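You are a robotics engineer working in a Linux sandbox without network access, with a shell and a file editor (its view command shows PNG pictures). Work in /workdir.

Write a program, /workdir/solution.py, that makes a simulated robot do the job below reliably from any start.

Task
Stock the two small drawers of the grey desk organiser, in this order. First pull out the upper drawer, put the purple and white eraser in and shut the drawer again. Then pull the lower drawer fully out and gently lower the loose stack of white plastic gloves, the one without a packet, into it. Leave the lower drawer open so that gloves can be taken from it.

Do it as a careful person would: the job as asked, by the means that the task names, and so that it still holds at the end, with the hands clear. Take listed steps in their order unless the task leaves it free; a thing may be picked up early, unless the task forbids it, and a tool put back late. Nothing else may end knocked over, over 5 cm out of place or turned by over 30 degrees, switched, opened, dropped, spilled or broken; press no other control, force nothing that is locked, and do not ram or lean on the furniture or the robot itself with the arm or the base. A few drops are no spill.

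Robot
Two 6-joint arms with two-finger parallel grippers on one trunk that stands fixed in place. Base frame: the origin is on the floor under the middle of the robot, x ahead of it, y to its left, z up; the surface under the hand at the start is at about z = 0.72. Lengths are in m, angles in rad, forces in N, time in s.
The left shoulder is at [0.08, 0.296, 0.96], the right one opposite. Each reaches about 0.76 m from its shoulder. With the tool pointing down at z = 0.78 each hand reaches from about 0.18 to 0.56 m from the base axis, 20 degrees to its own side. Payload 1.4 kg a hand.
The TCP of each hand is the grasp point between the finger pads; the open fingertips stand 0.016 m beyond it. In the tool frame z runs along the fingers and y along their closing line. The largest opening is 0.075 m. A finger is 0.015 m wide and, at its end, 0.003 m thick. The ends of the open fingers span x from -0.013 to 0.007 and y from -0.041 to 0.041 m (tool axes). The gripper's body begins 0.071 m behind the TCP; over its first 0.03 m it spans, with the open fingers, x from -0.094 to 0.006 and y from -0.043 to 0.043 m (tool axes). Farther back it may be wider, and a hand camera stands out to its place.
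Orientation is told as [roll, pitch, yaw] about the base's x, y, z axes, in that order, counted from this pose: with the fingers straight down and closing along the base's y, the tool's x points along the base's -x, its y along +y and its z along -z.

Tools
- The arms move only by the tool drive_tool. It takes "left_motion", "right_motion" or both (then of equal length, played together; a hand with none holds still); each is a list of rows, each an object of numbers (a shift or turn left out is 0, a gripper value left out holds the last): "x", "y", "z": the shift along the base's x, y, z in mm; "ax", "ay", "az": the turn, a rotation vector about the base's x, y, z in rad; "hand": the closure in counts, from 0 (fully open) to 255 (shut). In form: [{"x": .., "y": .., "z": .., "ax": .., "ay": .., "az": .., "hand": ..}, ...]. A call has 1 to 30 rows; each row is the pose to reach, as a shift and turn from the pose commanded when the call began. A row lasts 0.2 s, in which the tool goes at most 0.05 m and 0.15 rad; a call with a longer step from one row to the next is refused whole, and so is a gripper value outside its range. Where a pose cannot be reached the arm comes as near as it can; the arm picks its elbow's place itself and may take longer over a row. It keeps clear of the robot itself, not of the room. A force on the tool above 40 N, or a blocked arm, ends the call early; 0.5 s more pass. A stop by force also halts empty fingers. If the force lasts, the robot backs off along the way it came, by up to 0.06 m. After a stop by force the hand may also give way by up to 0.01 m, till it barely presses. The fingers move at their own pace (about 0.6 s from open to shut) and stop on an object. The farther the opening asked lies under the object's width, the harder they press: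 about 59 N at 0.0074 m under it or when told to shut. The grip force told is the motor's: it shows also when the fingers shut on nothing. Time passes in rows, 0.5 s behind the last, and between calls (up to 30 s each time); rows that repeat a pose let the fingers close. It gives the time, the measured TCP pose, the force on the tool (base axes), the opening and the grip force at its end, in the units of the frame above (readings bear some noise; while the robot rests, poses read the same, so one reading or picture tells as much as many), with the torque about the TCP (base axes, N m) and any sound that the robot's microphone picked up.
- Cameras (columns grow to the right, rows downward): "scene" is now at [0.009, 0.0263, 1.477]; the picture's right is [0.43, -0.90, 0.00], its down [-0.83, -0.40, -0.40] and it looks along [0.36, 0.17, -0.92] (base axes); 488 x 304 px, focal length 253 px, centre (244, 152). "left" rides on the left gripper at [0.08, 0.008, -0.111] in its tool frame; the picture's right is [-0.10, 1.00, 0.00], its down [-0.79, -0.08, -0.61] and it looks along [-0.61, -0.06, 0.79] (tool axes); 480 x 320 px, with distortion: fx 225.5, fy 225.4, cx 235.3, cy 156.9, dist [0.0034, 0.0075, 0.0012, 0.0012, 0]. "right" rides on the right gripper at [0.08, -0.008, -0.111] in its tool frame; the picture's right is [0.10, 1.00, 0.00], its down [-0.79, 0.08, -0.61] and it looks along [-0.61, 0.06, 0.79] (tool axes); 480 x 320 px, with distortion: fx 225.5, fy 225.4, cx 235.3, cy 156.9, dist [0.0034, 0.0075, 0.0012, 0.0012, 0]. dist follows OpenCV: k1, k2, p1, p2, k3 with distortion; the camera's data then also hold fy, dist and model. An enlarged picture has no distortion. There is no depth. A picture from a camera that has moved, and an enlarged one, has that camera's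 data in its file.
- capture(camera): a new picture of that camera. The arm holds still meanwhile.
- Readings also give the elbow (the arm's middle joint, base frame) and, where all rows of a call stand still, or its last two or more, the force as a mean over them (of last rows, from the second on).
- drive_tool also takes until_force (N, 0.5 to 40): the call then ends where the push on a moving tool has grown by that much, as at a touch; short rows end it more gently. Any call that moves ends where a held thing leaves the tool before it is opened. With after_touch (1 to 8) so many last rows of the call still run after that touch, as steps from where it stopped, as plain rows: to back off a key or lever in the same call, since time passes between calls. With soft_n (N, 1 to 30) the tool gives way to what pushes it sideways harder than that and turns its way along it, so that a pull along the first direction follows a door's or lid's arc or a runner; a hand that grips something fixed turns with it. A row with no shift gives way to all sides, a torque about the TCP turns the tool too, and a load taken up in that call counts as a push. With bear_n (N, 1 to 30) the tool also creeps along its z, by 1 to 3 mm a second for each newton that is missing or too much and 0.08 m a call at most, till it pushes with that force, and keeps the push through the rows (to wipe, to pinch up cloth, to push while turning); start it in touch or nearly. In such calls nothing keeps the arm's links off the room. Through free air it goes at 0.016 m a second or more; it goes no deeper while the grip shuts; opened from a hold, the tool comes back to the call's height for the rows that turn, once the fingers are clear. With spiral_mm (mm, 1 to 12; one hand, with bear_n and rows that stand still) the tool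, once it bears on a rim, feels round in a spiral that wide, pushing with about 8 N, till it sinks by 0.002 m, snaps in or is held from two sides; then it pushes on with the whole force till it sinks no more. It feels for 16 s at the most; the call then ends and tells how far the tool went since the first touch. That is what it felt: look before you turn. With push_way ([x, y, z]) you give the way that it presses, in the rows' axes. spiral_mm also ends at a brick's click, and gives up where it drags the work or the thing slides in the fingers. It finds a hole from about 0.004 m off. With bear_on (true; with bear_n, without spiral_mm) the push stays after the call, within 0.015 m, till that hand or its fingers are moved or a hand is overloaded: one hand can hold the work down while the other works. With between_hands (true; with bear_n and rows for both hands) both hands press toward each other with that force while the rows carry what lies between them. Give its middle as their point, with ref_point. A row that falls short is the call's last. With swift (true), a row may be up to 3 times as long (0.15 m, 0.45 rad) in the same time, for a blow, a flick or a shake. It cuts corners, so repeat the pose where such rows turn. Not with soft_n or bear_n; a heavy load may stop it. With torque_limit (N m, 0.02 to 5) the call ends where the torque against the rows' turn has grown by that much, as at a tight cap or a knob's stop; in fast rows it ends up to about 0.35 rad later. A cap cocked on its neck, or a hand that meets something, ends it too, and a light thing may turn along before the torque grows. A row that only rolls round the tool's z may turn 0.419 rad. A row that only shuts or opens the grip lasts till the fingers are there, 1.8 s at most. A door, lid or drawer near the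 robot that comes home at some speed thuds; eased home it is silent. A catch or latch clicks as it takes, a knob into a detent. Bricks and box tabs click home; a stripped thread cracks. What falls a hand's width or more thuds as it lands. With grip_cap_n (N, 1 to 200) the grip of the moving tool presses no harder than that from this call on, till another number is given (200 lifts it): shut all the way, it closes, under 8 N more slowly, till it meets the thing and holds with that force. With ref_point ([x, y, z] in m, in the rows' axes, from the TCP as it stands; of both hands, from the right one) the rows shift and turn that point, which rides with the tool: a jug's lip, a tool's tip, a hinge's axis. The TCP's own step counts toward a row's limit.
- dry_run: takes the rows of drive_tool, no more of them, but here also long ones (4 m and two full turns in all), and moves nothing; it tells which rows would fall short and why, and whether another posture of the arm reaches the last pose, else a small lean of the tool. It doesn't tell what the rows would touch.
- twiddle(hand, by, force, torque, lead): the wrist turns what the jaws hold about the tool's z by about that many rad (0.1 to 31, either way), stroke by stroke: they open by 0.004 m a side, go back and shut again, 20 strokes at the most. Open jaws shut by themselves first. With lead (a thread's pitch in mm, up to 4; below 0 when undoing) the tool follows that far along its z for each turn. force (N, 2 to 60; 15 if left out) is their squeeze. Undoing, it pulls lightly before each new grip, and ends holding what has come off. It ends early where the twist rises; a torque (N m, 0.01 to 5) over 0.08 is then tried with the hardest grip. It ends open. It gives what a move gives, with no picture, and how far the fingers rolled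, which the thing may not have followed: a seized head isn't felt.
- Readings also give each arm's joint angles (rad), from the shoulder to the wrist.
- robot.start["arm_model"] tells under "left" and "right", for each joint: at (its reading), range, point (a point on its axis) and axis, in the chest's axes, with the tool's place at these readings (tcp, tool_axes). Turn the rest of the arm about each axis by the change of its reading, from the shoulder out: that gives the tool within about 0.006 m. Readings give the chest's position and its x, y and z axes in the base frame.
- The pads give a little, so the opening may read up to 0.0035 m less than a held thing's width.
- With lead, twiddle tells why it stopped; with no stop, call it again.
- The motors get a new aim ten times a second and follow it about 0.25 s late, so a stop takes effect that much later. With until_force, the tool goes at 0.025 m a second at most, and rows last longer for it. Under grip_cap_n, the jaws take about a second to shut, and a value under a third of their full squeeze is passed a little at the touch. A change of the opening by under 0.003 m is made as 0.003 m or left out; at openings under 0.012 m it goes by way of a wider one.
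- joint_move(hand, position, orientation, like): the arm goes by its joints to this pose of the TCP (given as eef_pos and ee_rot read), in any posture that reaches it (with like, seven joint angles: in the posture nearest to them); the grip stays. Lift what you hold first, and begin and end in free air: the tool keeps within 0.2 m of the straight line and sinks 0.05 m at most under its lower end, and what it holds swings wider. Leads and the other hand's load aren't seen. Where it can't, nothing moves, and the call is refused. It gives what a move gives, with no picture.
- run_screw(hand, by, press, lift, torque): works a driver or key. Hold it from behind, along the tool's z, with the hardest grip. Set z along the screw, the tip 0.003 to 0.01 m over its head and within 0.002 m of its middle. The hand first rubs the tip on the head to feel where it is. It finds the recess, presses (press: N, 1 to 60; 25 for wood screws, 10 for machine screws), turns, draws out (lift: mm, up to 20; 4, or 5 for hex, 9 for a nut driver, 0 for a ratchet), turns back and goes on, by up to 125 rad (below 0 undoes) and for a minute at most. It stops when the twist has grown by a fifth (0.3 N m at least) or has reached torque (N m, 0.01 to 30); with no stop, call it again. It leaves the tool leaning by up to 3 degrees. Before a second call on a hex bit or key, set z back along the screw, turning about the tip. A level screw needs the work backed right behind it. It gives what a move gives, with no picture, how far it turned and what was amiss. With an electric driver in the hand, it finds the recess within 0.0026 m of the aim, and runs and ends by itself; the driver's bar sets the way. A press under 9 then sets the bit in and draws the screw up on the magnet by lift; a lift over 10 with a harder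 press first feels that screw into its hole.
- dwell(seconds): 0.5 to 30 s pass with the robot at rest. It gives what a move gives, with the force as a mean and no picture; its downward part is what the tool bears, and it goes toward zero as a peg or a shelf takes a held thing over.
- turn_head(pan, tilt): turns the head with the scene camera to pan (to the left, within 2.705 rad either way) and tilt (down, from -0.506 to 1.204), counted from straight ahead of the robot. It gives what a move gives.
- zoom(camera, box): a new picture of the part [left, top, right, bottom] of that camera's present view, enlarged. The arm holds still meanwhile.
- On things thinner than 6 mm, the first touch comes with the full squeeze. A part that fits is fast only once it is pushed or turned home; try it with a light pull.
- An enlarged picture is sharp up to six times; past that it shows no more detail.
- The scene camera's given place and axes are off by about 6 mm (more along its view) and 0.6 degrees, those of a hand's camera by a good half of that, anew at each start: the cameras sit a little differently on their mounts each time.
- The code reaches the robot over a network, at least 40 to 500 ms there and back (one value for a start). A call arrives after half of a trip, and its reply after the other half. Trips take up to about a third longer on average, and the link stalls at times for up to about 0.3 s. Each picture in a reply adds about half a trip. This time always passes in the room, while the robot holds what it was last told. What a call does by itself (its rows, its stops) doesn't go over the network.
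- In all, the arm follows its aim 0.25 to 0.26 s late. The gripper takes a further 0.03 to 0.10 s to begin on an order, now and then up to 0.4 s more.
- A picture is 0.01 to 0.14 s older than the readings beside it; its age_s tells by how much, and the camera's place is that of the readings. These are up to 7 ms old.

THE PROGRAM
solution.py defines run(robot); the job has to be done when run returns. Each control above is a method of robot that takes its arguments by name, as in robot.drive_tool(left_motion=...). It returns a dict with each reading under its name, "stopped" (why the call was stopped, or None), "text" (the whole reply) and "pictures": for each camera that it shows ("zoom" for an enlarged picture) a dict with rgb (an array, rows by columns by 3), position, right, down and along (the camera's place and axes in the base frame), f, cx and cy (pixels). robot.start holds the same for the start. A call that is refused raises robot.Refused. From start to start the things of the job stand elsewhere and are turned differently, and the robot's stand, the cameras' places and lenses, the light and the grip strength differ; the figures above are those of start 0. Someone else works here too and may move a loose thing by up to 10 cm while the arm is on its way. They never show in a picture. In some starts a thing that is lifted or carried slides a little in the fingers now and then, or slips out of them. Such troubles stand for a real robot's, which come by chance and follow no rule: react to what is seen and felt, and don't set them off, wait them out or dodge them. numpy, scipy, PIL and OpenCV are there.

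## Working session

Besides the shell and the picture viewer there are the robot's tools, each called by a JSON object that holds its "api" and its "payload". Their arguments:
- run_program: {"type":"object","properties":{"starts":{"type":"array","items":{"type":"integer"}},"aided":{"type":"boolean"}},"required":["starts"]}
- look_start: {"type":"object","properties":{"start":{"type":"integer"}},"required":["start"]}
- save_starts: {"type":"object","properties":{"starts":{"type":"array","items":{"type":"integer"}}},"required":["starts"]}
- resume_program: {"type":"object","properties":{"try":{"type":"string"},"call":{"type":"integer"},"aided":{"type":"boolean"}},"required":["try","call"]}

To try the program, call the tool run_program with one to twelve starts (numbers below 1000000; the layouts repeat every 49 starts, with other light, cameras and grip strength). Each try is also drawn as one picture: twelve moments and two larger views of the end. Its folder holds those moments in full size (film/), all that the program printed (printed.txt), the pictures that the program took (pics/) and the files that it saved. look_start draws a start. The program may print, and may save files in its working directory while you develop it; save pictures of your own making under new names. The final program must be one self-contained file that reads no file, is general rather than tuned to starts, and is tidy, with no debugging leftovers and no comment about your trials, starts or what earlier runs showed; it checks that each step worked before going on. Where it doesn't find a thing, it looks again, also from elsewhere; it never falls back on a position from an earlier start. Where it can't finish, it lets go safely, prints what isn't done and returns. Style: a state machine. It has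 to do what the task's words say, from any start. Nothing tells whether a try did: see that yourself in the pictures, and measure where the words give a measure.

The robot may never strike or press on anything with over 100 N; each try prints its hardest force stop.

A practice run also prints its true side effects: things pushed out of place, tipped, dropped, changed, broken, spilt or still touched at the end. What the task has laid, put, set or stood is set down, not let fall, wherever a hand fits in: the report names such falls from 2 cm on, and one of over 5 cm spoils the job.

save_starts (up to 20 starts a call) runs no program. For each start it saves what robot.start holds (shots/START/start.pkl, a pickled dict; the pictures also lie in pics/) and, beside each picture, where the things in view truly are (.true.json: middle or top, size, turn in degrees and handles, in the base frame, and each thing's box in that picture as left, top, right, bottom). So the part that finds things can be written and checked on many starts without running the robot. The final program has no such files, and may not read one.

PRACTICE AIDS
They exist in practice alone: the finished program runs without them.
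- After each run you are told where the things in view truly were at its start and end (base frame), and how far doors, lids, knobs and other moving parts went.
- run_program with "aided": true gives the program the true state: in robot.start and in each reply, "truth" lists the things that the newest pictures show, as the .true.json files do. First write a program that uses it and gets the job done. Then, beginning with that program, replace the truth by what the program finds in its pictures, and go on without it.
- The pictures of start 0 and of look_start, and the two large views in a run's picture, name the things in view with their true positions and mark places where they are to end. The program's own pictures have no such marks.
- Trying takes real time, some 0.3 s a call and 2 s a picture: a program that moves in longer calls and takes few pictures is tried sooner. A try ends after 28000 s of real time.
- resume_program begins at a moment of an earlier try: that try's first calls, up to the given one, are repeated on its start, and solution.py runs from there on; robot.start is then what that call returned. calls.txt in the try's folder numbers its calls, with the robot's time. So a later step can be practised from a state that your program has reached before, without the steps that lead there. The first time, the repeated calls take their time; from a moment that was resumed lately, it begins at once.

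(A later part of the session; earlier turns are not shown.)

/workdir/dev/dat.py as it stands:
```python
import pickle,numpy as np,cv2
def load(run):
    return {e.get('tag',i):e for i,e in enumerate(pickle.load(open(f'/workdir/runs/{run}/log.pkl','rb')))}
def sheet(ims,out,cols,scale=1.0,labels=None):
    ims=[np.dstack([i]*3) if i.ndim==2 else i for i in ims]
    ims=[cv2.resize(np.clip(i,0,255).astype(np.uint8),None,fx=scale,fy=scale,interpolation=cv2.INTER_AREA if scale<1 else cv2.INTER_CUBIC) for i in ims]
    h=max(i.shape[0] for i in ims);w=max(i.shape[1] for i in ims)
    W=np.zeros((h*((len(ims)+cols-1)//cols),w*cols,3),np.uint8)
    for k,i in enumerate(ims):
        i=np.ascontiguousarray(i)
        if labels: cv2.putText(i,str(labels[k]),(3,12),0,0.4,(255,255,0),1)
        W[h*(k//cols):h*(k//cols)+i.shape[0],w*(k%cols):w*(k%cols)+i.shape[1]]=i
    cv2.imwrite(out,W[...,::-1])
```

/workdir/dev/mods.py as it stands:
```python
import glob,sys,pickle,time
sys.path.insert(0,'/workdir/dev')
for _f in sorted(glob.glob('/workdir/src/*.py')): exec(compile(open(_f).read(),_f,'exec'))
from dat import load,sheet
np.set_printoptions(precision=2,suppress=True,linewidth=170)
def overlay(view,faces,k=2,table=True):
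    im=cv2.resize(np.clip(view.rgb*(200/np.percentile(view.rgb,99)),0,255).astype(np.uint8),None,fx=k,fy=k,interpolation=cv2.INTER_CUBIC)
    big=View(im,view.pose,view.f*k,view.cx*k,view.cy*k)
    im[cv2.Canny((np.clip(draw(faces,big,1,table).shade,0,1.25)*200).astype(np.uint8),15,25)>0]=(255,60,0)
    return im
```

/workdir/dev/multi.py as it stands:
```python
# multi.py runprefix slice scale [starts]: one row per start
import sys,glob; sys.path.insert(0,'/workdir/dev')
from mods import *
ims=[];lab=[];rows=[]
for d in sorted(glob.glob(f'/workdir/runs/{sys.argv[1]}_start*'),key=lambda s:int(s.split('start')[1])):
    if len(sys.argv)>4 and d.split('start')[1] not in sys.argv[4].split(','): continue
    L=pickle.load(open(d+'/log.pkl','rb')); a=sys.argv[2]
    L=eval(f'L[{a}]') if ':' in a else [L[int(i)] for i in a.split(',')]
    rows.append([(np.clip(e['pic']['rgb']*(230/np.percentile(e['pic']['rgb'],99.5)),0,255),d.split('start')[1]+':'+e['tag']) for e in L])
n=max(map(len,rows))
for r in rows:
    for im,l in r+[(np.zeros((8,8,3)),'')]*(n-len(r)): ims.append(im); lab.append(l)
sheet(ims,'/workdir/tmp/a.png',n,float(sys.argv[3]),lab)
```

{"api": "run_program", "payload": {"starts": [0,17,26,1,4,7,12,13,19,20,21,16], "aided": true}}

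```text
start 0: the program ran to its end; ended at 253 s after 90 calls; force stops 0; side effects: none; picture: runs/017_start0/film.png
truly, at the start (base frame, m): upper organiser drawer middle [0.645, 0.188, 0.789], slid to 0.0 (shut 0.0, open 0.145); eraser middle [0.382, 0.304, 0.726], turned 136.0 degrees; lower organiser drawer middle [0.645, 0.188, 0.739], slid to 0.0 (shut 0.0, open 0.145); loose stack of plastic gloves middle [0.403, -0.021, 0.723], its own corners [[0.336, -0.078, 0.722], [0.469, -0.08, 0.723], [0.459, 0.059, 0.723], [0.328, 0.039, 0.722]], 100% lying open; lower drawer top [0.646, 0.188, 0.728], turned -90.0 degrees; pen middle [0.588, -0.415, 0.725], turned -84.0 degrees; pen middle [0.618, -0.41, 0.725], turned -94.0 degrees; marker pen middle [0.653, -0.42, 0.729], turned -87.0 degrees; glue stick middle [0.7, -0.372, 0.768], turned -70.0 degrees; antiseptic tube middle [0.75, -0.455, 0.776], turned -120.0 degrees; lid middle [0.81, -0.445, 0.81], turned -130.0 degrees
truly, at the end (base frame, m): upper organiser drawer middle [0.644, 0.188, 0.789], slid to 0.0 (shut 0.0, open 0.145); eraser middle [0.622, 0.189, 0.786], turned 178.0 degrees; upper drawer top [0.645, 0.188, 0.778], turned -91.0 degrees; lower organiser drawer middle [0.499, 0.19, 0.739], slid to 0.145 (shut 0.0, open 0.145); loose stack of plastic gloves middle [0.49, 0.19, 0.743], its own corners [[0.443, 0.146, 0.732], [0.526, 0.145, 0.731], [0.539, 0.234, 0.731], [0.435, 0.235, 0.746]], 75% lying open; lower drawer top [0.5, 0.19, 0.728], turned -91.0 degrees; packet of large gloves middle [0.511, 0.592, 0.723], its own corners [[0.397, 0.5, 0.721], [0.513, 0.505, 0.72], [0.513, 0.68, 0.72], [0.399, 0.684, 0.726]], 75% lying open
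truly, parts that move: upper organiser drawer slides from 0 (shut) to 145 (open) mm: 0 at the start, 0 to 141.1 on the way, 0 at the end; lower organiser drawer slides from 0 (shut) to 145 (open) mm: 0 at the start, 0 to 145 on the way, 145 at the end
Done: the eraser is in the shut upper drawer and the gloves are in the open lower one.

start 17: the program ran to its end; ended at 224 s after 93 calls; force stops 0; side effects: none; picture: runs/017_start17/film.png
truly, at the start (base frame, m): upper organiser drawer middle [0.645, 0.188, 0.789], slid to 0.0 (shut 0.0, open 0.145); eraser middle [0.264, 0.456, 0.726], turned 41.0 degrees; lower organiser drawer middle [0.645, 0.188, 0.739], slid to 0.0 (shut 0.0, open 0.145); loose stack of plastic gloves middle [0.403, -0.021, 0.723], its own corners [[0.336, -0.078, 0.722], [0.469, -0.08, 0.723], [0.459, 0.059, 0.723], [0.328, 0.039, 0.722]], 100% lying open; lower drawer top [0.646, 0.188, 0.728], turned -90.0 degrees; pen middle [0.588, -0.415, 0.725], turned -84.0 degrees; pen middle [0.618, -0.41, 0.725], turned -94.0 degrees; marker pen middle [0.653, -0.42, 0.729], turned -87.0 degrees; glue stick middle [0.7, -0.372, 0.768], turned -70.0 degrees; antiseptic tube middle [0.75, -0.455, 0.776], turned -120.0 degrees; packet of large gloves middle [0.511, 0.592, 0.723], its own corners [[0.397, 0.5, 0.721], [0.513, 0.505, 0.72], [0.513, 0.68, 0.72], [0.399, 0.684, 0.726]], 75% lying open; lid middle [0.81, -0.445, 0.81], turned -130.0 degrees
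truly, at the end (base frame, m): upper organiser drawer middle [0.646, 0.19, 0.789], slid to 0.0003 (shut 0.0, open 0.145); eraser middle [0.624, 0.192, 0.786], turned 3.0 degrees; lower organiser drawer middle [0.502, 0.195, 0.739], slid to 0.145 (shut 0.0, open 0.145); loose stack of plastic gloves middle [0.492, 0.194, 0.741], its own corners [[0.444, 0.153, 0.731], [0.53, 0.149, 0.731], [0.534, 0.238, 0.733], [0.435, 0.241, 0.748]], 80% lying open; lower drawer top [0.503, 0.195, 0.728], turned -92.0 degrees; packet of large gloves middle [0.511, 0.592, 0.723], its own corners [[0.397, 0.5, 0.721], [0.513, 0.505, 0.72], [0.513, 0.68, 0.72], [0.399, 0.684, 0.726]], 75% lying open
truly, parts that move: upper organiser drawer slides from 0 (shut) to 145 (open) mm: 0 at the start, 0 to 140.8 on the way, 0.3 at the end; lower organiser drawer slides from 0 (shut) to 145 (open) mm: 0 at the start, 0 to 145 on the way, 145 at the end
Done: the eraser is in the shut upper drawer and the gloves are in the open lower one.

start 26: the program ran to its end; ended at 266 s after 119 calls; force stops 0; side effects: none; picture: runs/017_start26/film.png
truly, at the start (base frame, m): upper organiser drawer middle [0.645, 0.188, 0.789], slid to 0.0 (shut 0.0, open 0.145); eraser middle [0.523, 0.276, 0.726], turned 162.0 degrees; upper drawer top [0.646, 0.188, 0.778], turned -90.0 degrees; lower organiser drawer middle [0.645, 0.188, 0.739], slid to 0.0 (shut 0.0, open 0.145); loose stack of plastic gloves middle [0.403, -0.021, 0.723], its own corners [[0.336, -0.078, 0.722], [0.469, -0.08, 0.723], [0.459, 0.059, 0.723], [0.328, 0.039, 0.722]], 100% lying open; pen middle [0.588, -0.415, 0.725], turned -84.0 degrees; pen middle [0.618, -0.41, 0.725], turned -94.0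 degrees; marker pen middle [0.653, -0.42, 0.729], turned -87.0 degrees; glue stick middle [0.7, -0.372, 0.768], turned -70.0 degrees; antiseptic tube middle [0.75, -0.455, 0.776], turned -120.0 degrees; lid middle [0.81, -0.445, 0.81], turned -130.0 degrees
truly, at the end (base frame, m): upper organiser drawer middle [0.644, 0.189, 0.789], slid to 0.0003 (shut 0.0, open 0.145); eraser middle [0.621, 0.189, 0.786], turned 180.0 degrees; upper drawer top [0.645, 0.189, 0.778], turned -91.0 degrees; lower organiser drawer middle [0.499, 0.191, 0.739], slid to 0.145 (shut 0.0, open 0.145); loose stack of plastic gloves middle [0.486, 0.19, 0.741], its own corners [[0.416, 0.157, 0.731], [0.537, 0.146, 0.745], [0.53, 0.23, 0.731], [0.432, 0.236, 0.75]], 77% lying open; lower drawer top [0.5, 0.191, 0.728], turned -91.0 degrees; packet of large gloves middle [0.511, 0.592, 0.723], its own corners [[0.397, 0.5, 0.721], [0.513, 0.505, 0.72], [0.513, 0.68, 0.72], [0.399, 0.684, 0.726]], 75% lying open
truly, parts that move: upper organiser drawer slides from 0 (shut) to 145 (open) mm: 0 at the start, 0 to 141.6 on the way, 0.3 at the end; lower organiser drawer slides from 0 (shut) to 145 (open) mm: 0 at the start, 0 to 145 on the way, 145 at the end
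Done: the eraser is in the shut upper drawer and the gloves are in the open lower one.

start 1: the program ran to its end; ended at 218 s after 103 calls; force stops 0; side effects: none; picture: runs/017_start1/film.png
truly, at the start (base frame, m): upper organiser drawer middle [0.645, 0.188, 0.789], slid to 0.0 (shut 0.0, open 0.145); eraser middle [0.441, 0.406, 0.726], turned 25.0 degrees; lower organiser drawer middle [0.645, 0.188, 0.739], slid to 0.0 (shut 0.0, open 0.145); loose stack of plastic gloves middle [0.403, -0.021, 0.723], its own corners [[0.336, -0.078, 0.722], [0.469, -0.08, 0.723], [0.459, 0.059, 0.723], [0.328, 0.039, 0.722]], 100% lying open; pen middle [0.588, -0.415, 0.725], turned -84.0 degrees; pen middle [0.618, -0.41, 0.725], turned -94.0 degrees; marker pen middle [0.653, -0.42, 0.729], turned -87.0 degrees; glue stick middle [0.7, -0.372, 0.768], turned -70.0 degrees; antiseptic tube middle [0.75, -0.455, 0.776], turned -120.0 degrees; lid middle [0.81, -0.445, 0.81], turned -130.0 degrees
truly, at the end (base frame, m): upper organiser drawer middle [0.644, 0.19, 0.789], slid to 0.0 (shut 0.0, open 0.145); eraser middle [0.621, 0.19, 0.786], turned -1.0 degrees; upper drawer top [0.645, 0.19, 0.778], turned -91.0 degrees; lower organiser drawer middle [0.499, 0.193, 0.739], slid to 0.145 (shut 0.0, open 0.145); loose stack of plastic gloves middle [0.49, 0.191, 0.742], its own corners [[0.428, 0.15, 0.732], [0.52, 0.149, 0.731], [0.541, 0.237, 0.731], [0.439, 0.239, 0.77]], 80% lying open; lower drawer top [0.5, 0.193, 0.728], turned -91.0 degrees; packet of large gloves middle [0.511, 0.592, 0.723], its own corners [[0.397, 0.5, 0.721], [0.513, 0.505, 0.72], [0.513, 0.68, 0.72], [0.399, 0.684, 0.726]], 75% lying open
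truly, parts that move: upper organiser drawer slides from 0 (shut) to 145 (open) mm: 0 at the start, 0 to 139.9 on the way, 0 at the end; lower organiser drawer slides from 0 (shut) to 145 (open) mm: 0 at the start, 0 to 145 on the way, 145 at the end
Trouble while picking up the eraser: the eraser is no longer where it was.
Done: the eraser is in the shut upper drawer and the gloves are in the open lower one.

start 4: the program ran to its end; ended at 231 s after 103 calls; force stops 0; side effects: none; picture: runs/017_start4/film.png
truly, at the start (base frame, m): upper organiser drawer middle [0.645, 0.238, 0.789], slid to 0.0 (shut 0.0, open 0.145); eraser middle [0.526, 0.51, 0.726], turned 23.0 degrees; lower organiser drawer middle [0.645, 0.238, 0.739], slid to 0.0 (shut 0.0, open 0.145); loose stack of plastic gloves middle [0.403, 0.029, 0.723], its own corners [[0.336, -0.028, 0.722], [0.469, -0.03, 0.723], [0.459, 0.109, 0.723], [0.328, 0.089, 0.722]], 100% lying open; pen middle [0.588, -0.365, 0.725], turned -84.0 degrees; pen middle [0.618, -0.36, 0.725], turned -94.0 degrees; marker pen middle [0.653, -0.37, 0.729], turned -87.0 degrees; glue stick middle [0.7, -0.322, 0.768], turned -70.0 degrees; antiseptic tube middle [0.75, -0.405, 0.776], turned -120.0 degrees; lid middle [0.81, -0.395, 0.81], turned -130.0 degrees; pill bottle middle [0.81, -0.395, 0.768], turned -130.0 degrees
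truly, at the end (base frame, m): upper organiser drawer middle [0.644, 0.239, 0.789], slid to 0.0 (shut 0.0, open 0.145); eraser middle [0.618, 0.24, 0.786], turned -2.0 degrees; lower organiser drawer middle [0.499, 0.24, 0.739], slid to 0.145 (shut 0.0, open 0.145); loose stack of plastic gloves middle [0.488, 0.242, 0.74], its own corners [[0.441, 0.196, 0.744], [0.543, 0.195, 0.733], [0.522, 0.284, 0.771], [0.42, 0.285, 0.731]], 81% lying open; lower drawer top [0.5, 0.24, 0.728], turned -90.0 degrees; packet of large gloves middle [0.511, 0.642, 0.723], its own corners [[0.397, 0.55, 0.721], [0.513, 0.555, 0.72], [0.513, 0.73, 0.72], [0.399, 0.734, 0.726]], 75% lying open; pen middle [0.588, -0.365, 0.725], turned -84.0 degrees
truly, parts that move: upper organiser drawer slides from 0 (shut) to 145 (open) mm: 0 at the start, 0 to 141.5 on the way, 0 at the end; lower organiser drawer slides from 0 (shut) to 145 (open) mm: 0 at the start, 0 to 145 on the way, 145 at the end
Trouble while picking up the eraser: the eraser is no longer where it was.
Done: the eraser is in the shut upper drawer and the gloves are in the open lower one.

start 7: the program ran to its end; ended at 210 s after 96 calls; force stops 0; side effects: none; picture: runs/017_start7/film.png
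truly, at the start (base frame, m): upper organiser drawer middle [0.645, 0.138, 0.789], slid to 0.0 (shut 0.0, open 0.145); eraser middle [0.616, 0.443, 0.726], turned 172.0 degrees; lower organiser drawer middle [0.645, 0.138, 0.739], slid to 0.0 (shut 0.0, open 0.145); loose stack of plastic gloves middle [0.403, -0.071, 0.723], its own corners [[0.336, -0.128, 0.722], [0.468, -0.131, 0.723], [0.459, 0.009, 0.723], [0.328, -0.011, 0.722]], 100% lying open; desk organiser middle [0.65, 0.05, 0.776], turned -90.0 degrees
truly, at the end (base frame, m): upper organiser drawer middle [0.643, 0.14, 0.789], slid to 0.0 (shut 0.0, open 0.145); eraser middle [0.622, 0.142, 0.786], turned 178.0 degrees; upper drawer top [0.644, 0.14, 0.778], turned -91.0 degrees; lower organiser drawer middle [0.498, 0.144, 0.739], slid to 0.145 (shut 0.0, open 0.145); loose stack of plastic gloves middle [0.488, 0.145, 0.743], its own corners [[0.439, 0.19, 0.734], [0.51, 0.099, 0.731], [0.531, 0.187, 0.731], [0.416, 0.169, 0.731]], 73% lying open; lower drawer top [0.499, 0.144, 0.728], turned -91.0 degrees; packet of large gloves middle [0.511, 0.542, 0.723], its own corners [[0.398, 0.449, 0.721], [0.513, 0.455, 0.72], [0.513, 0.63, 0.72], [0.399, 0.634, 0.726]], 75% lying open
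truly, parts that move: upper organiser drawer slides from 0 (shut) to 145 (open) mm: 0 at the start, 0 to 141.1 on the way, 0 at the end; lower organiser drawer slides from 0 (shut) to 145 (open) mm: 0 at the start, 0 to 145 on the way, 145 at the end
Done: the eraser is in the shut upper drawer and the gloves are in the open lower one.

start 12: the program ran to its end; ended at 214 s after 88 calls; force stops 0; side effects: none; picture: runs/017_start12/film.png
truly, at the start (base frame, m): upper organiser drawer middle [0.645, 0.188, 0.789], slid to 0.0 (shut 0.0, open 0.145); eraser middle [0.286, 0.239, 0.726], turned -123.0 degrees; lower organiser drawer middle [0.645, 0.188, 0.739], slid to 0.0 (shut 0.0, open 0.145); loose stack of plastic gloves middle [0.403, -0.021, 0.723], its own corners [[0.336, -0.078, 0.722], [0.469, -0.08, 0.723], [0.459, 0.059, 0.723], [0.328, 0.039, 0.722]], 100% lying open; pen middle [0.588, -0.415, 0.725], turned -84.0 degrees; pen middle [0.618, -0.41, 0.725], turned -94.0 degrees; marker pen middle [0.653, -0.42, 0.729], turned -87.0 degrees; glue stick middle [0.7, -0.372, 0.768], turned -70.0 degrees; antiseptic tube middle [0.75, -0.455, 0.776], turned -120.0 degrees; lid middle [0.81, -0.445, 0.81], turned -130.0 degrees
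truly, at the end (base frame, m): upper organiser drawer middle [0.642, 0.189, 0.789], slid to 0.0 (shut 0.0, open 0.145); eraser middle [0.604, 0.189, 0.786], turned 179.0 degrees; upper drawer top [0.643, 0.189, 0.778], turned -90.0 degrees; lower organiser drawer middle [0.497, 0.19, 0.739], slid to 0.145 (shut 0.0, open 0.145); loose stack of plastic gloves middle [0.488, 0.189, 0.74], its own corners [[0.429, 0.174, 0.731], [0.539, 0.146, 0.732], [0.525, 0.235, 0.731], [0.416, 0.221, 0.731]], 77% lying open; lower drawer top [0.498, 0.19, 0.728], turned -90.0 degrees; packet of large gloves middle [0.511, 0.592, 0.723], its own corners [[0.397, 0.5, 0.721], [0.513, 0.505, 0.72], [0.513, 0.68, 0.72], [0.399, 0.684, 0.726]], 75% lying open
truly, parts that move: upper organiser drawer slides from 0 (shut) to 145 (open) mm: 0 at the start, 0 to 141.2 on the way, 0 at the end; lower organiser drawer slides from 0 (shut) to 145 (open) mm: 0 at the start, 0 to 145 on the way, 145 at the end
Done: the eraser is in the shut upper drawer and the gloves are in the open lower one.

start 13: the program ran to its end; ended at 235 s after 106 calls; force stops 0; side effects: none; picture: runs/017_start13/film.png
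truly, at the start (base frame, m): upper organiser drawer middle [0.645, 0.238, 0.789], slid to 0.0 (shut 0.0, open 0.145); eraser middle [0.457, 0.438, 0.726], turned -58.0 degrees; lower organiser drawer middle [0.645, 0.238, 0.739], slid to 0.0 (shut 0.0, open 0.145); loose stack of plastic gloves middle [0.403, 0.029, 0.723], its own corners [[0.336, -0.028, 0.722], [0.469, -0.03, 0.723], [0.459, 0.109, 0.723], [0.328, 0.089, 0.722]], 100% lying open; pen middle [0.588, -0.365, 0.725], turned -84.0 degrees; pen middle [0.618, -0.36, 0.725], turned -94.0 degrees; marker pen middle [0.653, -0.37, 0.729], turned -87.0 degrees; glue stick middle [0.7, -0.322, 0.768], turned -70.0 degrees; antiseptic tube middle [0.75, -0.405, 0.776], turned -120.0 degrees; lid middle [0.81, -0.395, 0.81], turned -130.0 degrees; pill bottle middle [0.81, -0.395, 0.768], turned -130.0 degrees
truly, at the end (base frame, m): upper organiser drawer middle [0.648, 0.239, 0.789], slid to 0.0 (shut 0.0, open 0.145); eraser middle [0.628, 0.239, 0.786], turned -1.0 degrees; upper drawer top [0.649, 0.239, 0.778], turned -92.0 degrees; lower organiser drawer middle [0.503, 0.243, 0.739], slid to 0.145 (shut 0.0, open 0.145); loose stack of plastic gloves middle [0.493, 0.246, 0.74], its own corners [[0.435, 0.2, 0.731], [0.547, 0.197, 0.732], [0.528, 0.286, 0.769], [0.433, 0.289, 0.753]], 83% lying open; lower drawer top [0.504, 0.243, 0.728], turned -92.0 degrees; packet of large gloves middle [0.511, 0.642, 0.723], its own corners [[0.397, 0.55, 0.721], [0.513, 0.555, 0.72], [0.513, 0.73, 0.72], [0.399, 0.734, 0.726]], 75% lying open
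truly, parts that move: upper organiser drawer slides from 0 (shut) to 145 (open) mm: 0 at the start, 0 to 141.5 on the way, 0 at the end; lower organiser drawer slides from 0 (shut) to 145 (open) mm: 0 at the start, 0 to 145 on the way, 145 at the end
Trouble while pulling out the upper drawer: the fingers missed the lip.
Done: the eraser is in the shut upper drawer and the gloves are in the open lower one.

start 19: the program ran to its end; ended at 228 s after 87 calls; force stops 0; side effects: none; picture: runs/017_start19/film.png
truly, at the start (base frame, m): upper organiser drawer middle [0.645, 0.188, 0.789], slid to 0.0 (shut 0.0, open 0.145); eraser middle [0.338, 0.367, 0.726], turned 68.0 degrees; lower organiser drawer middle [0.645, 0.188, 0.739], slid to 0.0 (shut 0.0, open 0.145); loose stack of plastic gloves middle [0.403, -0.021, 0.723], its own corners [[0.336, -0.078, 0.722], [0.469, -0.08, 0.723], [0.459, 0.059, 0.723], [0.328, 0.039, 0.722]], 100% lying open; pen middle [0.588, -0.415, 0.725], turned -84.0 degrees; pen middle [0.618, -0.41, 0.725], turned -94.0 degrees; marker pen middle [0.653, -0.42, 0.729], turned -87.0 degrees; glue stick middle [0.7, -0.372, 0.768], turned -70.0 degrees; antiseptic tube middle [0.75, -0.455, 0.776], turned -120.0 degrees; lid middle [0.81, -0.445, 0.81], turned -130.0 degrees
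truly, at the end (base frame, m): upper organiser drawer middle [0.647, 0.189, 0.789], slid to 0.0 (shut 0.0, open 0.145); eraser middle [0.63, 0.187, 0.786], turned -2.0 degrees; lower organiser drawer middle [0.502, 0.192, 0.739], slid to 0.145 (shut 0.0, open 0.145); loose stack of plastic gloves middle [0.489, 0.189, 0.742], its own corners [[0.428, 0.2, 0.731], [0.529, 0.147, 0.731], [0.526, 0.236, 0.733], [0.429, 0.238, 0.731]], 75% lying open; lower drawer top [0.503, 0.192, 0.728], turned -91.0 degrees; packet of large gloves middle [0.511, 0.592, 0.723], its own corners [[0.397, 0.5, 0.721], [0.513, 0.505, 0.72], [0.513, 0.68, 0.72], [0.399, 0.684, 0.726]], 75% lying open
truly, parts that move: upper organiser drawer slides from 0 (shut) to 145 (open) mm: 0 at the start, 0 to 141.7 on the way, 0 at the end; lower organiser drawer slides from 0 (shut) to 145 (open) mm: 0 at the start, 0 to 145 on the way, 145 at the end
Done: the eraser is in the shut upper drawer and the gloves are in the open lower one.

start 20: the program ran to its end; ended at 203 s after 90 calls; force stops 0; side effects: none; picture: runs/017_start20/film.png
truly, at the start (base frame, m): upper organiser drawer middle [0.645, 0.188, 0.789], slid to 0.0 (shut 0.0, open 0.145); eraser middle [0.31, 0.327, 0.726], turned 46.0 degrees; lower organiser drawer middle [0.645, 0.188, 0.739], slid to 0.0 (shut 0.0, open 0.145); loose stack of plastic gloves middle [0.403, -0.021, 0.723], its own corners [[0.336, -0.078, 0.722], [0.469, -0.08, 0.723], [0.459, 0.059, 0.723], [0.328, 0.039, 0.722]], 100% lying open; pen middle [0.588, -0.415, 0.725], turned -84.0 degrees; pen middle [0.618, -0.41, 0.725], turned -94.0 degrees; marker pen middle [0.653, -0.42, 0.729], turned -87.0 degrees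; glue stick middle [0.7, -0.372, 0.768], turned -70.0 degrees; antiseptic tube middle [0.75, -0.455, 0.776], turned -120.0 degrees; lid middle [0.81, -0.445, 0.81], turned -130.0 degrees
truly, at the end (base frame, m): upper organiser drawer middle [0.643, 0.189, 0.789], slid to 0.0 (shut 0.0, open 0.145); eraser middle [0.626, 0.187, 0.786], turned -1.0 degrees; upper drawer top [0.644, 0.189, 0.778], turned -90.0 degrees; lower organiser drawer middle [0.498, 0.19, 0.739], slid to 0.145 (shut 0.0, open 0.145); loose stack of plastic gloves middle [0.485, 0.193, 0.741], its own corners [[0.429, 0.167, 0.731], [0.528, 0.145, 0.734], [0.517, 0.234, 0.763], [0.43, 0.234, 0.752]], 73% lying open; lower drawer top [0.499, 0.19, 0.728], turned -90.0 degrees; packet of large gloves middle [0.511, 0.592, 0.723], its own corners [[0.397, 0.5, 0.721], [0.513, 0.505, 0.72], [0.513, 0.68, 0.72], [0.399, 0.684, 0.726]], 75% lying open
truly, parts that move: upper organiser drawer slides from 0 (shut) to 145 (open) mm: 0 at the start, 0 to 140.8 on the way, 0 at the end; lower organiser drawer slides from 0 (shut) to 145 (open) mm: 0 at the start, 0 to 145 on the way, 145 at the end
Done: the eraser is in the shut upper drawer and the gloves are in the open lower one.

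start 21: the program ran to its end; ended at 209 s after 90 calls; force stops 0; side effects: none; picture: runs/017_start21/film.png
truly, at the start (base frame, m): upper organiser drawer middle [0.695, 0.188, 0.789], slid to 0.0 (shut 0.0, open 0.145); upper drawer top [0.696, 0.188, 0.778], turned -90.0 degrees; lower organiser drawer middle [0.695, 0.188, 0.739], slid to 0.0 (shut 0.0, open 0.145); loose stack of plastic gloves middle [0.453, -0.021, 0.723], its own corners [[0.386, -0.078, 0.722], [0.519, -0.08, 0.723], [0.509, 0.059, 0.723], [0.378, 0.039, 0.722]], 100% lying open; pen middle [0.638, -0.415, 0.725], turned -84.0 degrees; pen middle [0.668, -0.41, 0.725], turned -94.0 degrees; marker pen middle [0.703, -0.42, 0.729], turned -87.0 degrees; glue stick middle [0.75, -0.372, 0.768], turned -70.0 degrees
truly, at the end (base frame, m): upper organiser drawer middle [0.694, 0.189, 0.789], slid to 0.0001 (shut 0.0, open 0.145); eraser middle [0.667, 0.19, 0.786], turned -1.0 degrees; lower organiser drawer middle [0.549, 0.191, 0.739], slid to 0.145 (shut 0.0, open 0.145); loose stack of plastic gloves middle [0.535, 0.186, 0.74], its own corners [[0.468, 0.172, 0.731], [0.576, 0.146, 0.756], [0.567, 0.235, 0.733], [0.474, 0.236, 0.731]], 76% lying open; lower drawer top [0.55, 0.191, 0.728], turned -91.0 degrees
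truly, parts that move: upper organiser drawer slides from 0 (shut) to 145 (open) mm: 0 at the start, 0 to 141 on the way, 0.1 at the end; lower organiser drawer slides from 0 (shut) to 145 (open) mm: 0 at the start, 0 to 145 on the way, 145 at the end
Done: the eraser is in the shut upper drawer and the gloves are in the open lower one.

start 16: the program ran to its end; ended at 268 s after 107 calls; force stops 0; side effects: none; picture: runs/017_start16/film.png
truly, at the start (base frame, m): upper organiser drawer middle [0.745, 0.138, 0.789], slid to 0.0 (shut 0.0, open 0.145); eraser middle [0.547, 0.222, 0.726], turned -17.0 degrees; lower organiser drawer middle [0.745, 0.138, 0.739], slid to 0.0 (shut 0.0, open 0.145); loose stack of plastic gloves middle [0.503, -0.071, 0.723], its own corners [[0.436, -0.128, 0.722], [0.568, -0.131, 0.723], [0.559, 0.009, 0.723], [0.428, -0.011, 0.722]], 100% lying open
truly, at the end (base frame, m): upper organiser drawer middle [0.747, 0.139, 0.789], slid to 0.0001 (shut 0.0, open 0.145); eraser middle [0.711, 0.14, 0.786], turned -1.0 degrees; lower organiser drawer middle [0.602, 0.142, 0.739], slid to 0.145 (shut 0.0, open 0.145); loose stack of plastic gloves middle [0.588, 0.142, 0.741], its own corners [[0.528, 0.101, 0.748], [0.628, 0.097, 0.749], [0.63, 0.186, 0.731], [0.523, 0.188, 0.731]], 80% lying open; lower drawer top [0.603, 0.142, 0.728], turned -91.0 degrees
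truly, parts that move: upper organiser drawer slides from 0 (shut) to 145 (open) mm: 0 at the start, 0 to 141.1 on the way, 0.1 at the end; lower organiser drawer slides from 0 (shut) to 145 (open) mm: 0 at the start, 0 to 145 on the way, 145 at the end
Done: the eraser is in the shut upper drawer and the gloves are in the open lower one.
```

```bash
cd /workdir; cat > dev/sum.sh <<'EOF'
#!/bin/bash
# one line per start: states, troubles, sounds, folds, lowest fit
for d in $(ls -d /workdir/runs/$1_start* | sort -t t -k3 -n); do python3 - $d <<'PY'
import sys,re
d=sys.argv[1]; T=open(d+'/trace.txt').read().splitlines(); out=[]
ab=dict(prepare='',survey='S',open_upper='OU',fetch_eraser='FE',move_eraser='ME',stow_eraser='SE',shut_upper='SU',open_lower='OL',fetch_gloves='FG',stow_gloves='SG',check_gloves='CG',retake_gloves='RG',recover='R')
fits=[]
for l in T:
    w=l.split()
    if l.startswith('=='): out.append(ab.get(w[1],w[1]))
    elif l.startswith('!!'): out.append('!'+re.sub(r"Trouble\(|the |['\")]",'',l[3:])[-40:].replace(' ','_'))
    elif 'heard' in l: out.append('<'+l.split("heard': '")[1].split("'")[0]+'>')
    elif ' folds ' in l: out.append('(%s/%s)'%(w[2][:4],w[3][:4]))
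    elif len(w)>1 and w[1]=='grip': out.append('w'+w[-3])
    elif len(w)>1 and w[1]=='fit': fits.append(float(w[2]))
print(d.split('start')[1],' '.join(out),'fit>=%.2f'%min(fits or [0]))
PY
done
EOF
chmod +x dev/sum.sh; dev/sum.sh 017; sed -n '1,16p' runs/017_start13/trace.txt | cut -c1-130; python3 dev/multi.py 017 -1: 0.6 >/dev/null; python3 - <<'EOF'
import sys,glob; sys.path.insert(0,'/workdir/dev')
open('/workdir/dev/last.py','w').write('''import sys,glob; sys.path.insert(0,'/workdir/dev')
from mods import *
ims=[];lab=[]
for d in sorted(glob.glob(f'/workdir/runs/{sys.argv[1]}_start*'),key=lambda s:int(s.split('start')[1])):
    L=pickle.load(open(d+'/log.pkl','rb'))
    for e in [e for e in L if 'check' in e['tag']] or L[-1:]:
        r=e['pic']['rgb'][30:290,130:390]; ims.append(np.clip(r*(230/np.percentile(r,99.5)),0,255)); lab.append(d.split('start')[1]+':'+e['tag'][:9])
sheet(ims,'/workdir/tmp/a.png',6,0.9,lab)
''')
EOF
python3 dev/last.py 017 && echo ok
```

```text
0  S OU w3.1 FE w21.4 SE SU OL w3.7 FG w9.9 SG CG (0.31/0.01) fit>=0.58
1  S OU w3.2 FE !eraser_is_no_longer_where_it_was R S FE w21.3 SE SU OL w4.2 FG w8.4 SG CG (0.29/0.00) fit>=0.58
4  S OU w3.2 FE !eraser_is_no_longer_where_it_was R S FE w21.3 SE SU <thud> OL w3.2 FG w9.1 SG CG (0.34/0.00) fit>=0.59
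7  S OU w3.4 FE FE w21.3 SE SU <thud> OL w4.2 FG w9.9 SG CG (0.26/0.02) fit>=0.57
12  S OU w2.9 FE w21.4 SE SU OL w4.3 FG w7.4 SG CG (0.22/0.01) fit>=0.53
13  S OU w1.0 !fingers_missed_lip R S OU w3.0 FE w21.3 SE SU OL w4.0 FG w11.0 SG CG (0.25/0.00) fit>=0.58
16  S FE w21.3 ME S OU w3.0 FE w21.3 SE SU OL w3.2 FG w11.0 SG CG (0.35/0.00) fit>=0.58
17  S OU w3.2 FE FE w21.4 SE SU OL w3.5 FG w9.9 SG CG (0.34/0.00) fit>=0.61
19  S OU w2.9 FE w21.4 SE SU <thud> OL w3.8 FG w9.6 SG CG (0.29/0.00) fit>=0.59
20  S OU w3.4 FE w21.3 SE SU <thud> OL w3.7 FG w7.2 SG CG (0.25/0.00) fit>=0.61
21  S OU w3.2 FE w21.4 SE SU OL w4.0 FG w12.4 SG CG (0.28/0.00) fit>=0.62
26  S FE FE FE w21.1 ME S OU w3.2 FE w21.3 SE SU OL w4.4 FG w8.0 SG CG (0.29/0.00) fit>=0.59
== prepare call 0 t 0.0
== survey call 1 t 2.6
5 gloves ([-156.0, -204.0, 4.0], 4, 'a 180 cut 0.00')
5 erasers [([-101, 202, 0], 119, 22, 'mis 0.7')]
6 erasers [([-101, 201, 0], 121, 22, 'mis 0.5')]
9 fit 0.64 corr [ 0.  1. -4.] 5.4° tip [-151.5    2.7  210.7] outs [0. 0.] 0.0 0.0 1.1s
== open_upper call 9 t 14.9
11 fit 0.74 corr [ 1.  7. -3.] 0.8° tip [-47.9   6.8  98.6] outs [0. 0.] 0.0 0.0 0.5s
13 fit 0.72 corr [ 0.  1. -0.] 0.2° tip [-24.9   2.5 102.8] outs [0. 0.] 0.0 0.0 0.5s
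16 grip [ -0.9   0.7 103.9] -> [ -1.6   0.1 101.4] w 1.0 tilt 60
!! Trouble('the fingers missed the lip')
== recover call 16 t 30.8
18 release [ -1.    0.4 102. ] -> [ -1.    0.5 101.4] w 15.0 tilt 60
== survey call 19 t 34.8
24 gloves ([-160.0, -208.0, 4.0], 5, 'a 180 cut 0.00')
24 erasers [([-111, 199, 0], 120, 22, 'mis 0.6')]
ok
```

View /workdir/tmp/a.png

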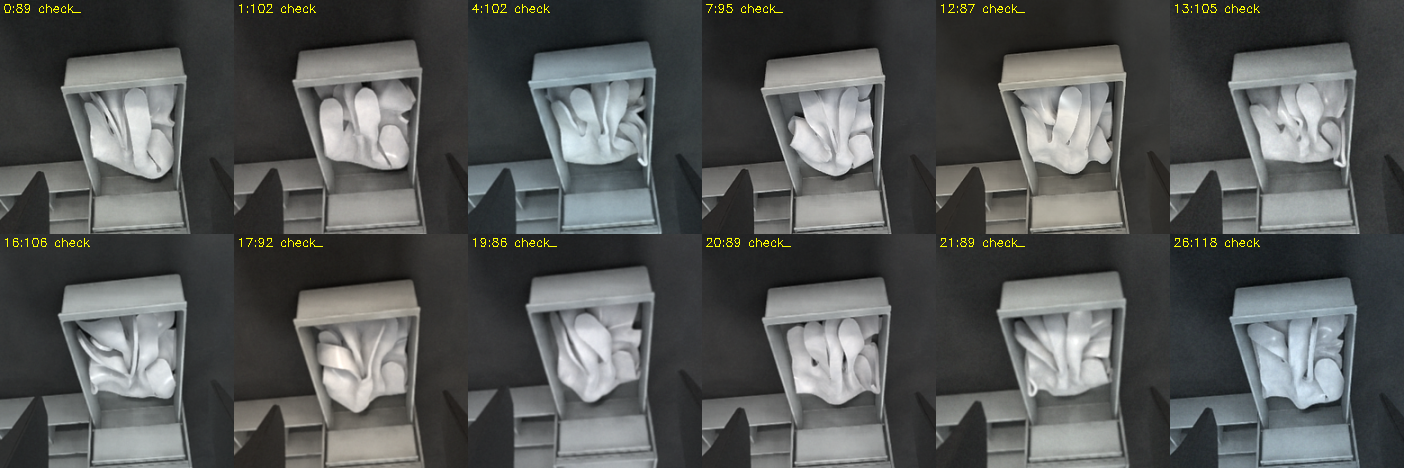

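```bash
cd /workdir; for s in 4 7 19 20 0 1; do grep -A7 "== shut_upper" runs/017_start$s/trace.txt | grep -v "^==" | sed -n '3,5p' | cut -c1-110; echo; done; python3 - <<'EOF'
import pickle,numpy as np
C=pickle.load(open('/workdir/runs/017_start4/calls.pkl','rb'))
i=[k for k,c in enumerate(C) if 'heard' in c[2]][0]
for k in (i-2,i-1,i,i+1):
    n,kw,r=C[k]; print(n,r.get('left_eef_pos'),r.get('left_wrist_force'),r.get('time'))
    if 'left_motion' in kw: print('  ',[(round(x['x'],1),round(x['z'],1)) for x in kw['left_motion']])
EOF
```

```text
63 fit 0.64 corr [-1.  2.  0.] 0.4° tip [-18.1   3.7  82.1] outs [14.  0.] 0.0144 0.0001 1.3s
  call 64 drive_tool None {'heard': 'thud'}
66 fit 0.72 corr [-1.  1. -1.] 0.5° tip [-26.3   3.4  93.3] outs [0. 0.] -0.0 0.0 0.6s

57 fit 0.68 corr [ 1. -1.  0.] 0.4° tip [-18.3   1.1  79.4] outs [15.  0.] 0.0148 0.0001 0.6s
  call 58 drive_tool None {'heard': 'thud'}
60 fit 0.71 corr [-1.  2. -0.] 0.6° tip [-28.1   5.   86.7] outs [-0.2  0. ] -0.0 0.0001 0.6s

50 fit 0.62 corr [-1. -2. -1.] 0.7° tip [-19.8  -1.   78.2] outs [15.1  0. ] 0.0159 0.0 1.2s
  call 51 drive_tool None {'heard': 'thud'}
53 fit 0.72 corr [-2.  1. -1.] 0.8° tip [-27.8   3.5  90.4] outs [0.2 0. ] -0.0 0.0 0.6s

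50 fit 0.66 corr [0. 1. 0.] 0.5° tip [-19.2   1.8  80.3] outs [15.2  0. ] 0.0156 0.0001 1.2s
  call 51 drive_tool None {'heard': 'thud'}
53 fit 0.71 corr [-2.  1. -1.] 0.6° tip [-28.    2.7  91.4] outs [-0.1  0. ] -0.0 0.0 0.6s

51 fit 0.65 corr [1. 1. 0.] 0.3° tip [-17.7   0.3  78.8] outs [14.  0.] 0.0141 0.0 1.4s
54 fit 0.72 corr [-1.  1. -0.] 0.6° tip [-27.    2.8  90.5] outs [-0.1  0. ] -0.0 0.0 0.6s
57 fit 0.66 corr [-0. -1.  0.] 0.2° tip [-48.6  -2.2  54.2] outs [-0.1  0. ] -0.0 0.0 1.3s

63 fit 0.60 corr [ 1. -0.  0.] 0.5° tip [-16.8   2.1  80.1] outs [12.6  0. ] 0.0131 0.0 1.3s
66 fit 0.73 corr [-2.  2. -1.] 0.6° tip [-28.7   3.4  90.2] outs [-0.1  0. ] -0.0 0.0001 0.6s
69 fit 0.69 corr [-0. -0.  0.] 0.1° tip [-48.2  -0.7  54.4] outs [-0.1  0. ] -0.0 0.0001 0.6s

drive_tool [0.5351, 0.2429, 0.7986] [-3.3, 0.1, 2.8] 128.8
   [(5.6, -6.3), (13.4, -6.5), (21.1, -6.6), (28.9, -6.7), (36.7, -6.8), (44.5, -7.0), (52.3, -7.1), (60.1, -7.2), (67.9, -7.3), (75.7, -7.4), (83.5, -7.4), (91.3, -7.5), (99.1, -7.6), (106.8, -7.7), (114.6, -7.8), (119.3, -7.8), (121.7, -7.9), (122.4, -7.9)]
zoom None None None
drive_tool [0.5511, 0.2404, 0.7949] [-4.5, 0.5, 2.4] 136.5
   [(1.1, -0.1), (1.9, -0.0), (2.7, -0.0), (3.5, -0.0), (4.3, 0.0), (5.1, -0.0), (5.9, -0.0), (6.7, -0.0), (7.5, -0.1), (8.2, -0.1), (9.0, -0.1), (9.8, -0.1), (10.6, -0.1), (11.4, -0.1), (12.1, -0.2), (12.9, -0.2), (13.7, -0.2), (14.5, -0.2), (15.3, -0.2), (16.0, -0.2), (16.8, -0.3), (17.6, -0.3), (18.4, -0.3), (19.2, -0.3), (19.6, -0.3), (19.9, -0.3), (19.9, -0.3)]
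drive_tool [0.5284, 0.2412, 0.8107] [2.0, 0.0, -3.2] 138.4
   [(-8.2, 10.3), (-14.6, 14.2), (-21.0, 18.1), (-24.9, 20.4), (-26.8, 21.6), (-27.4, 22.0)]
```

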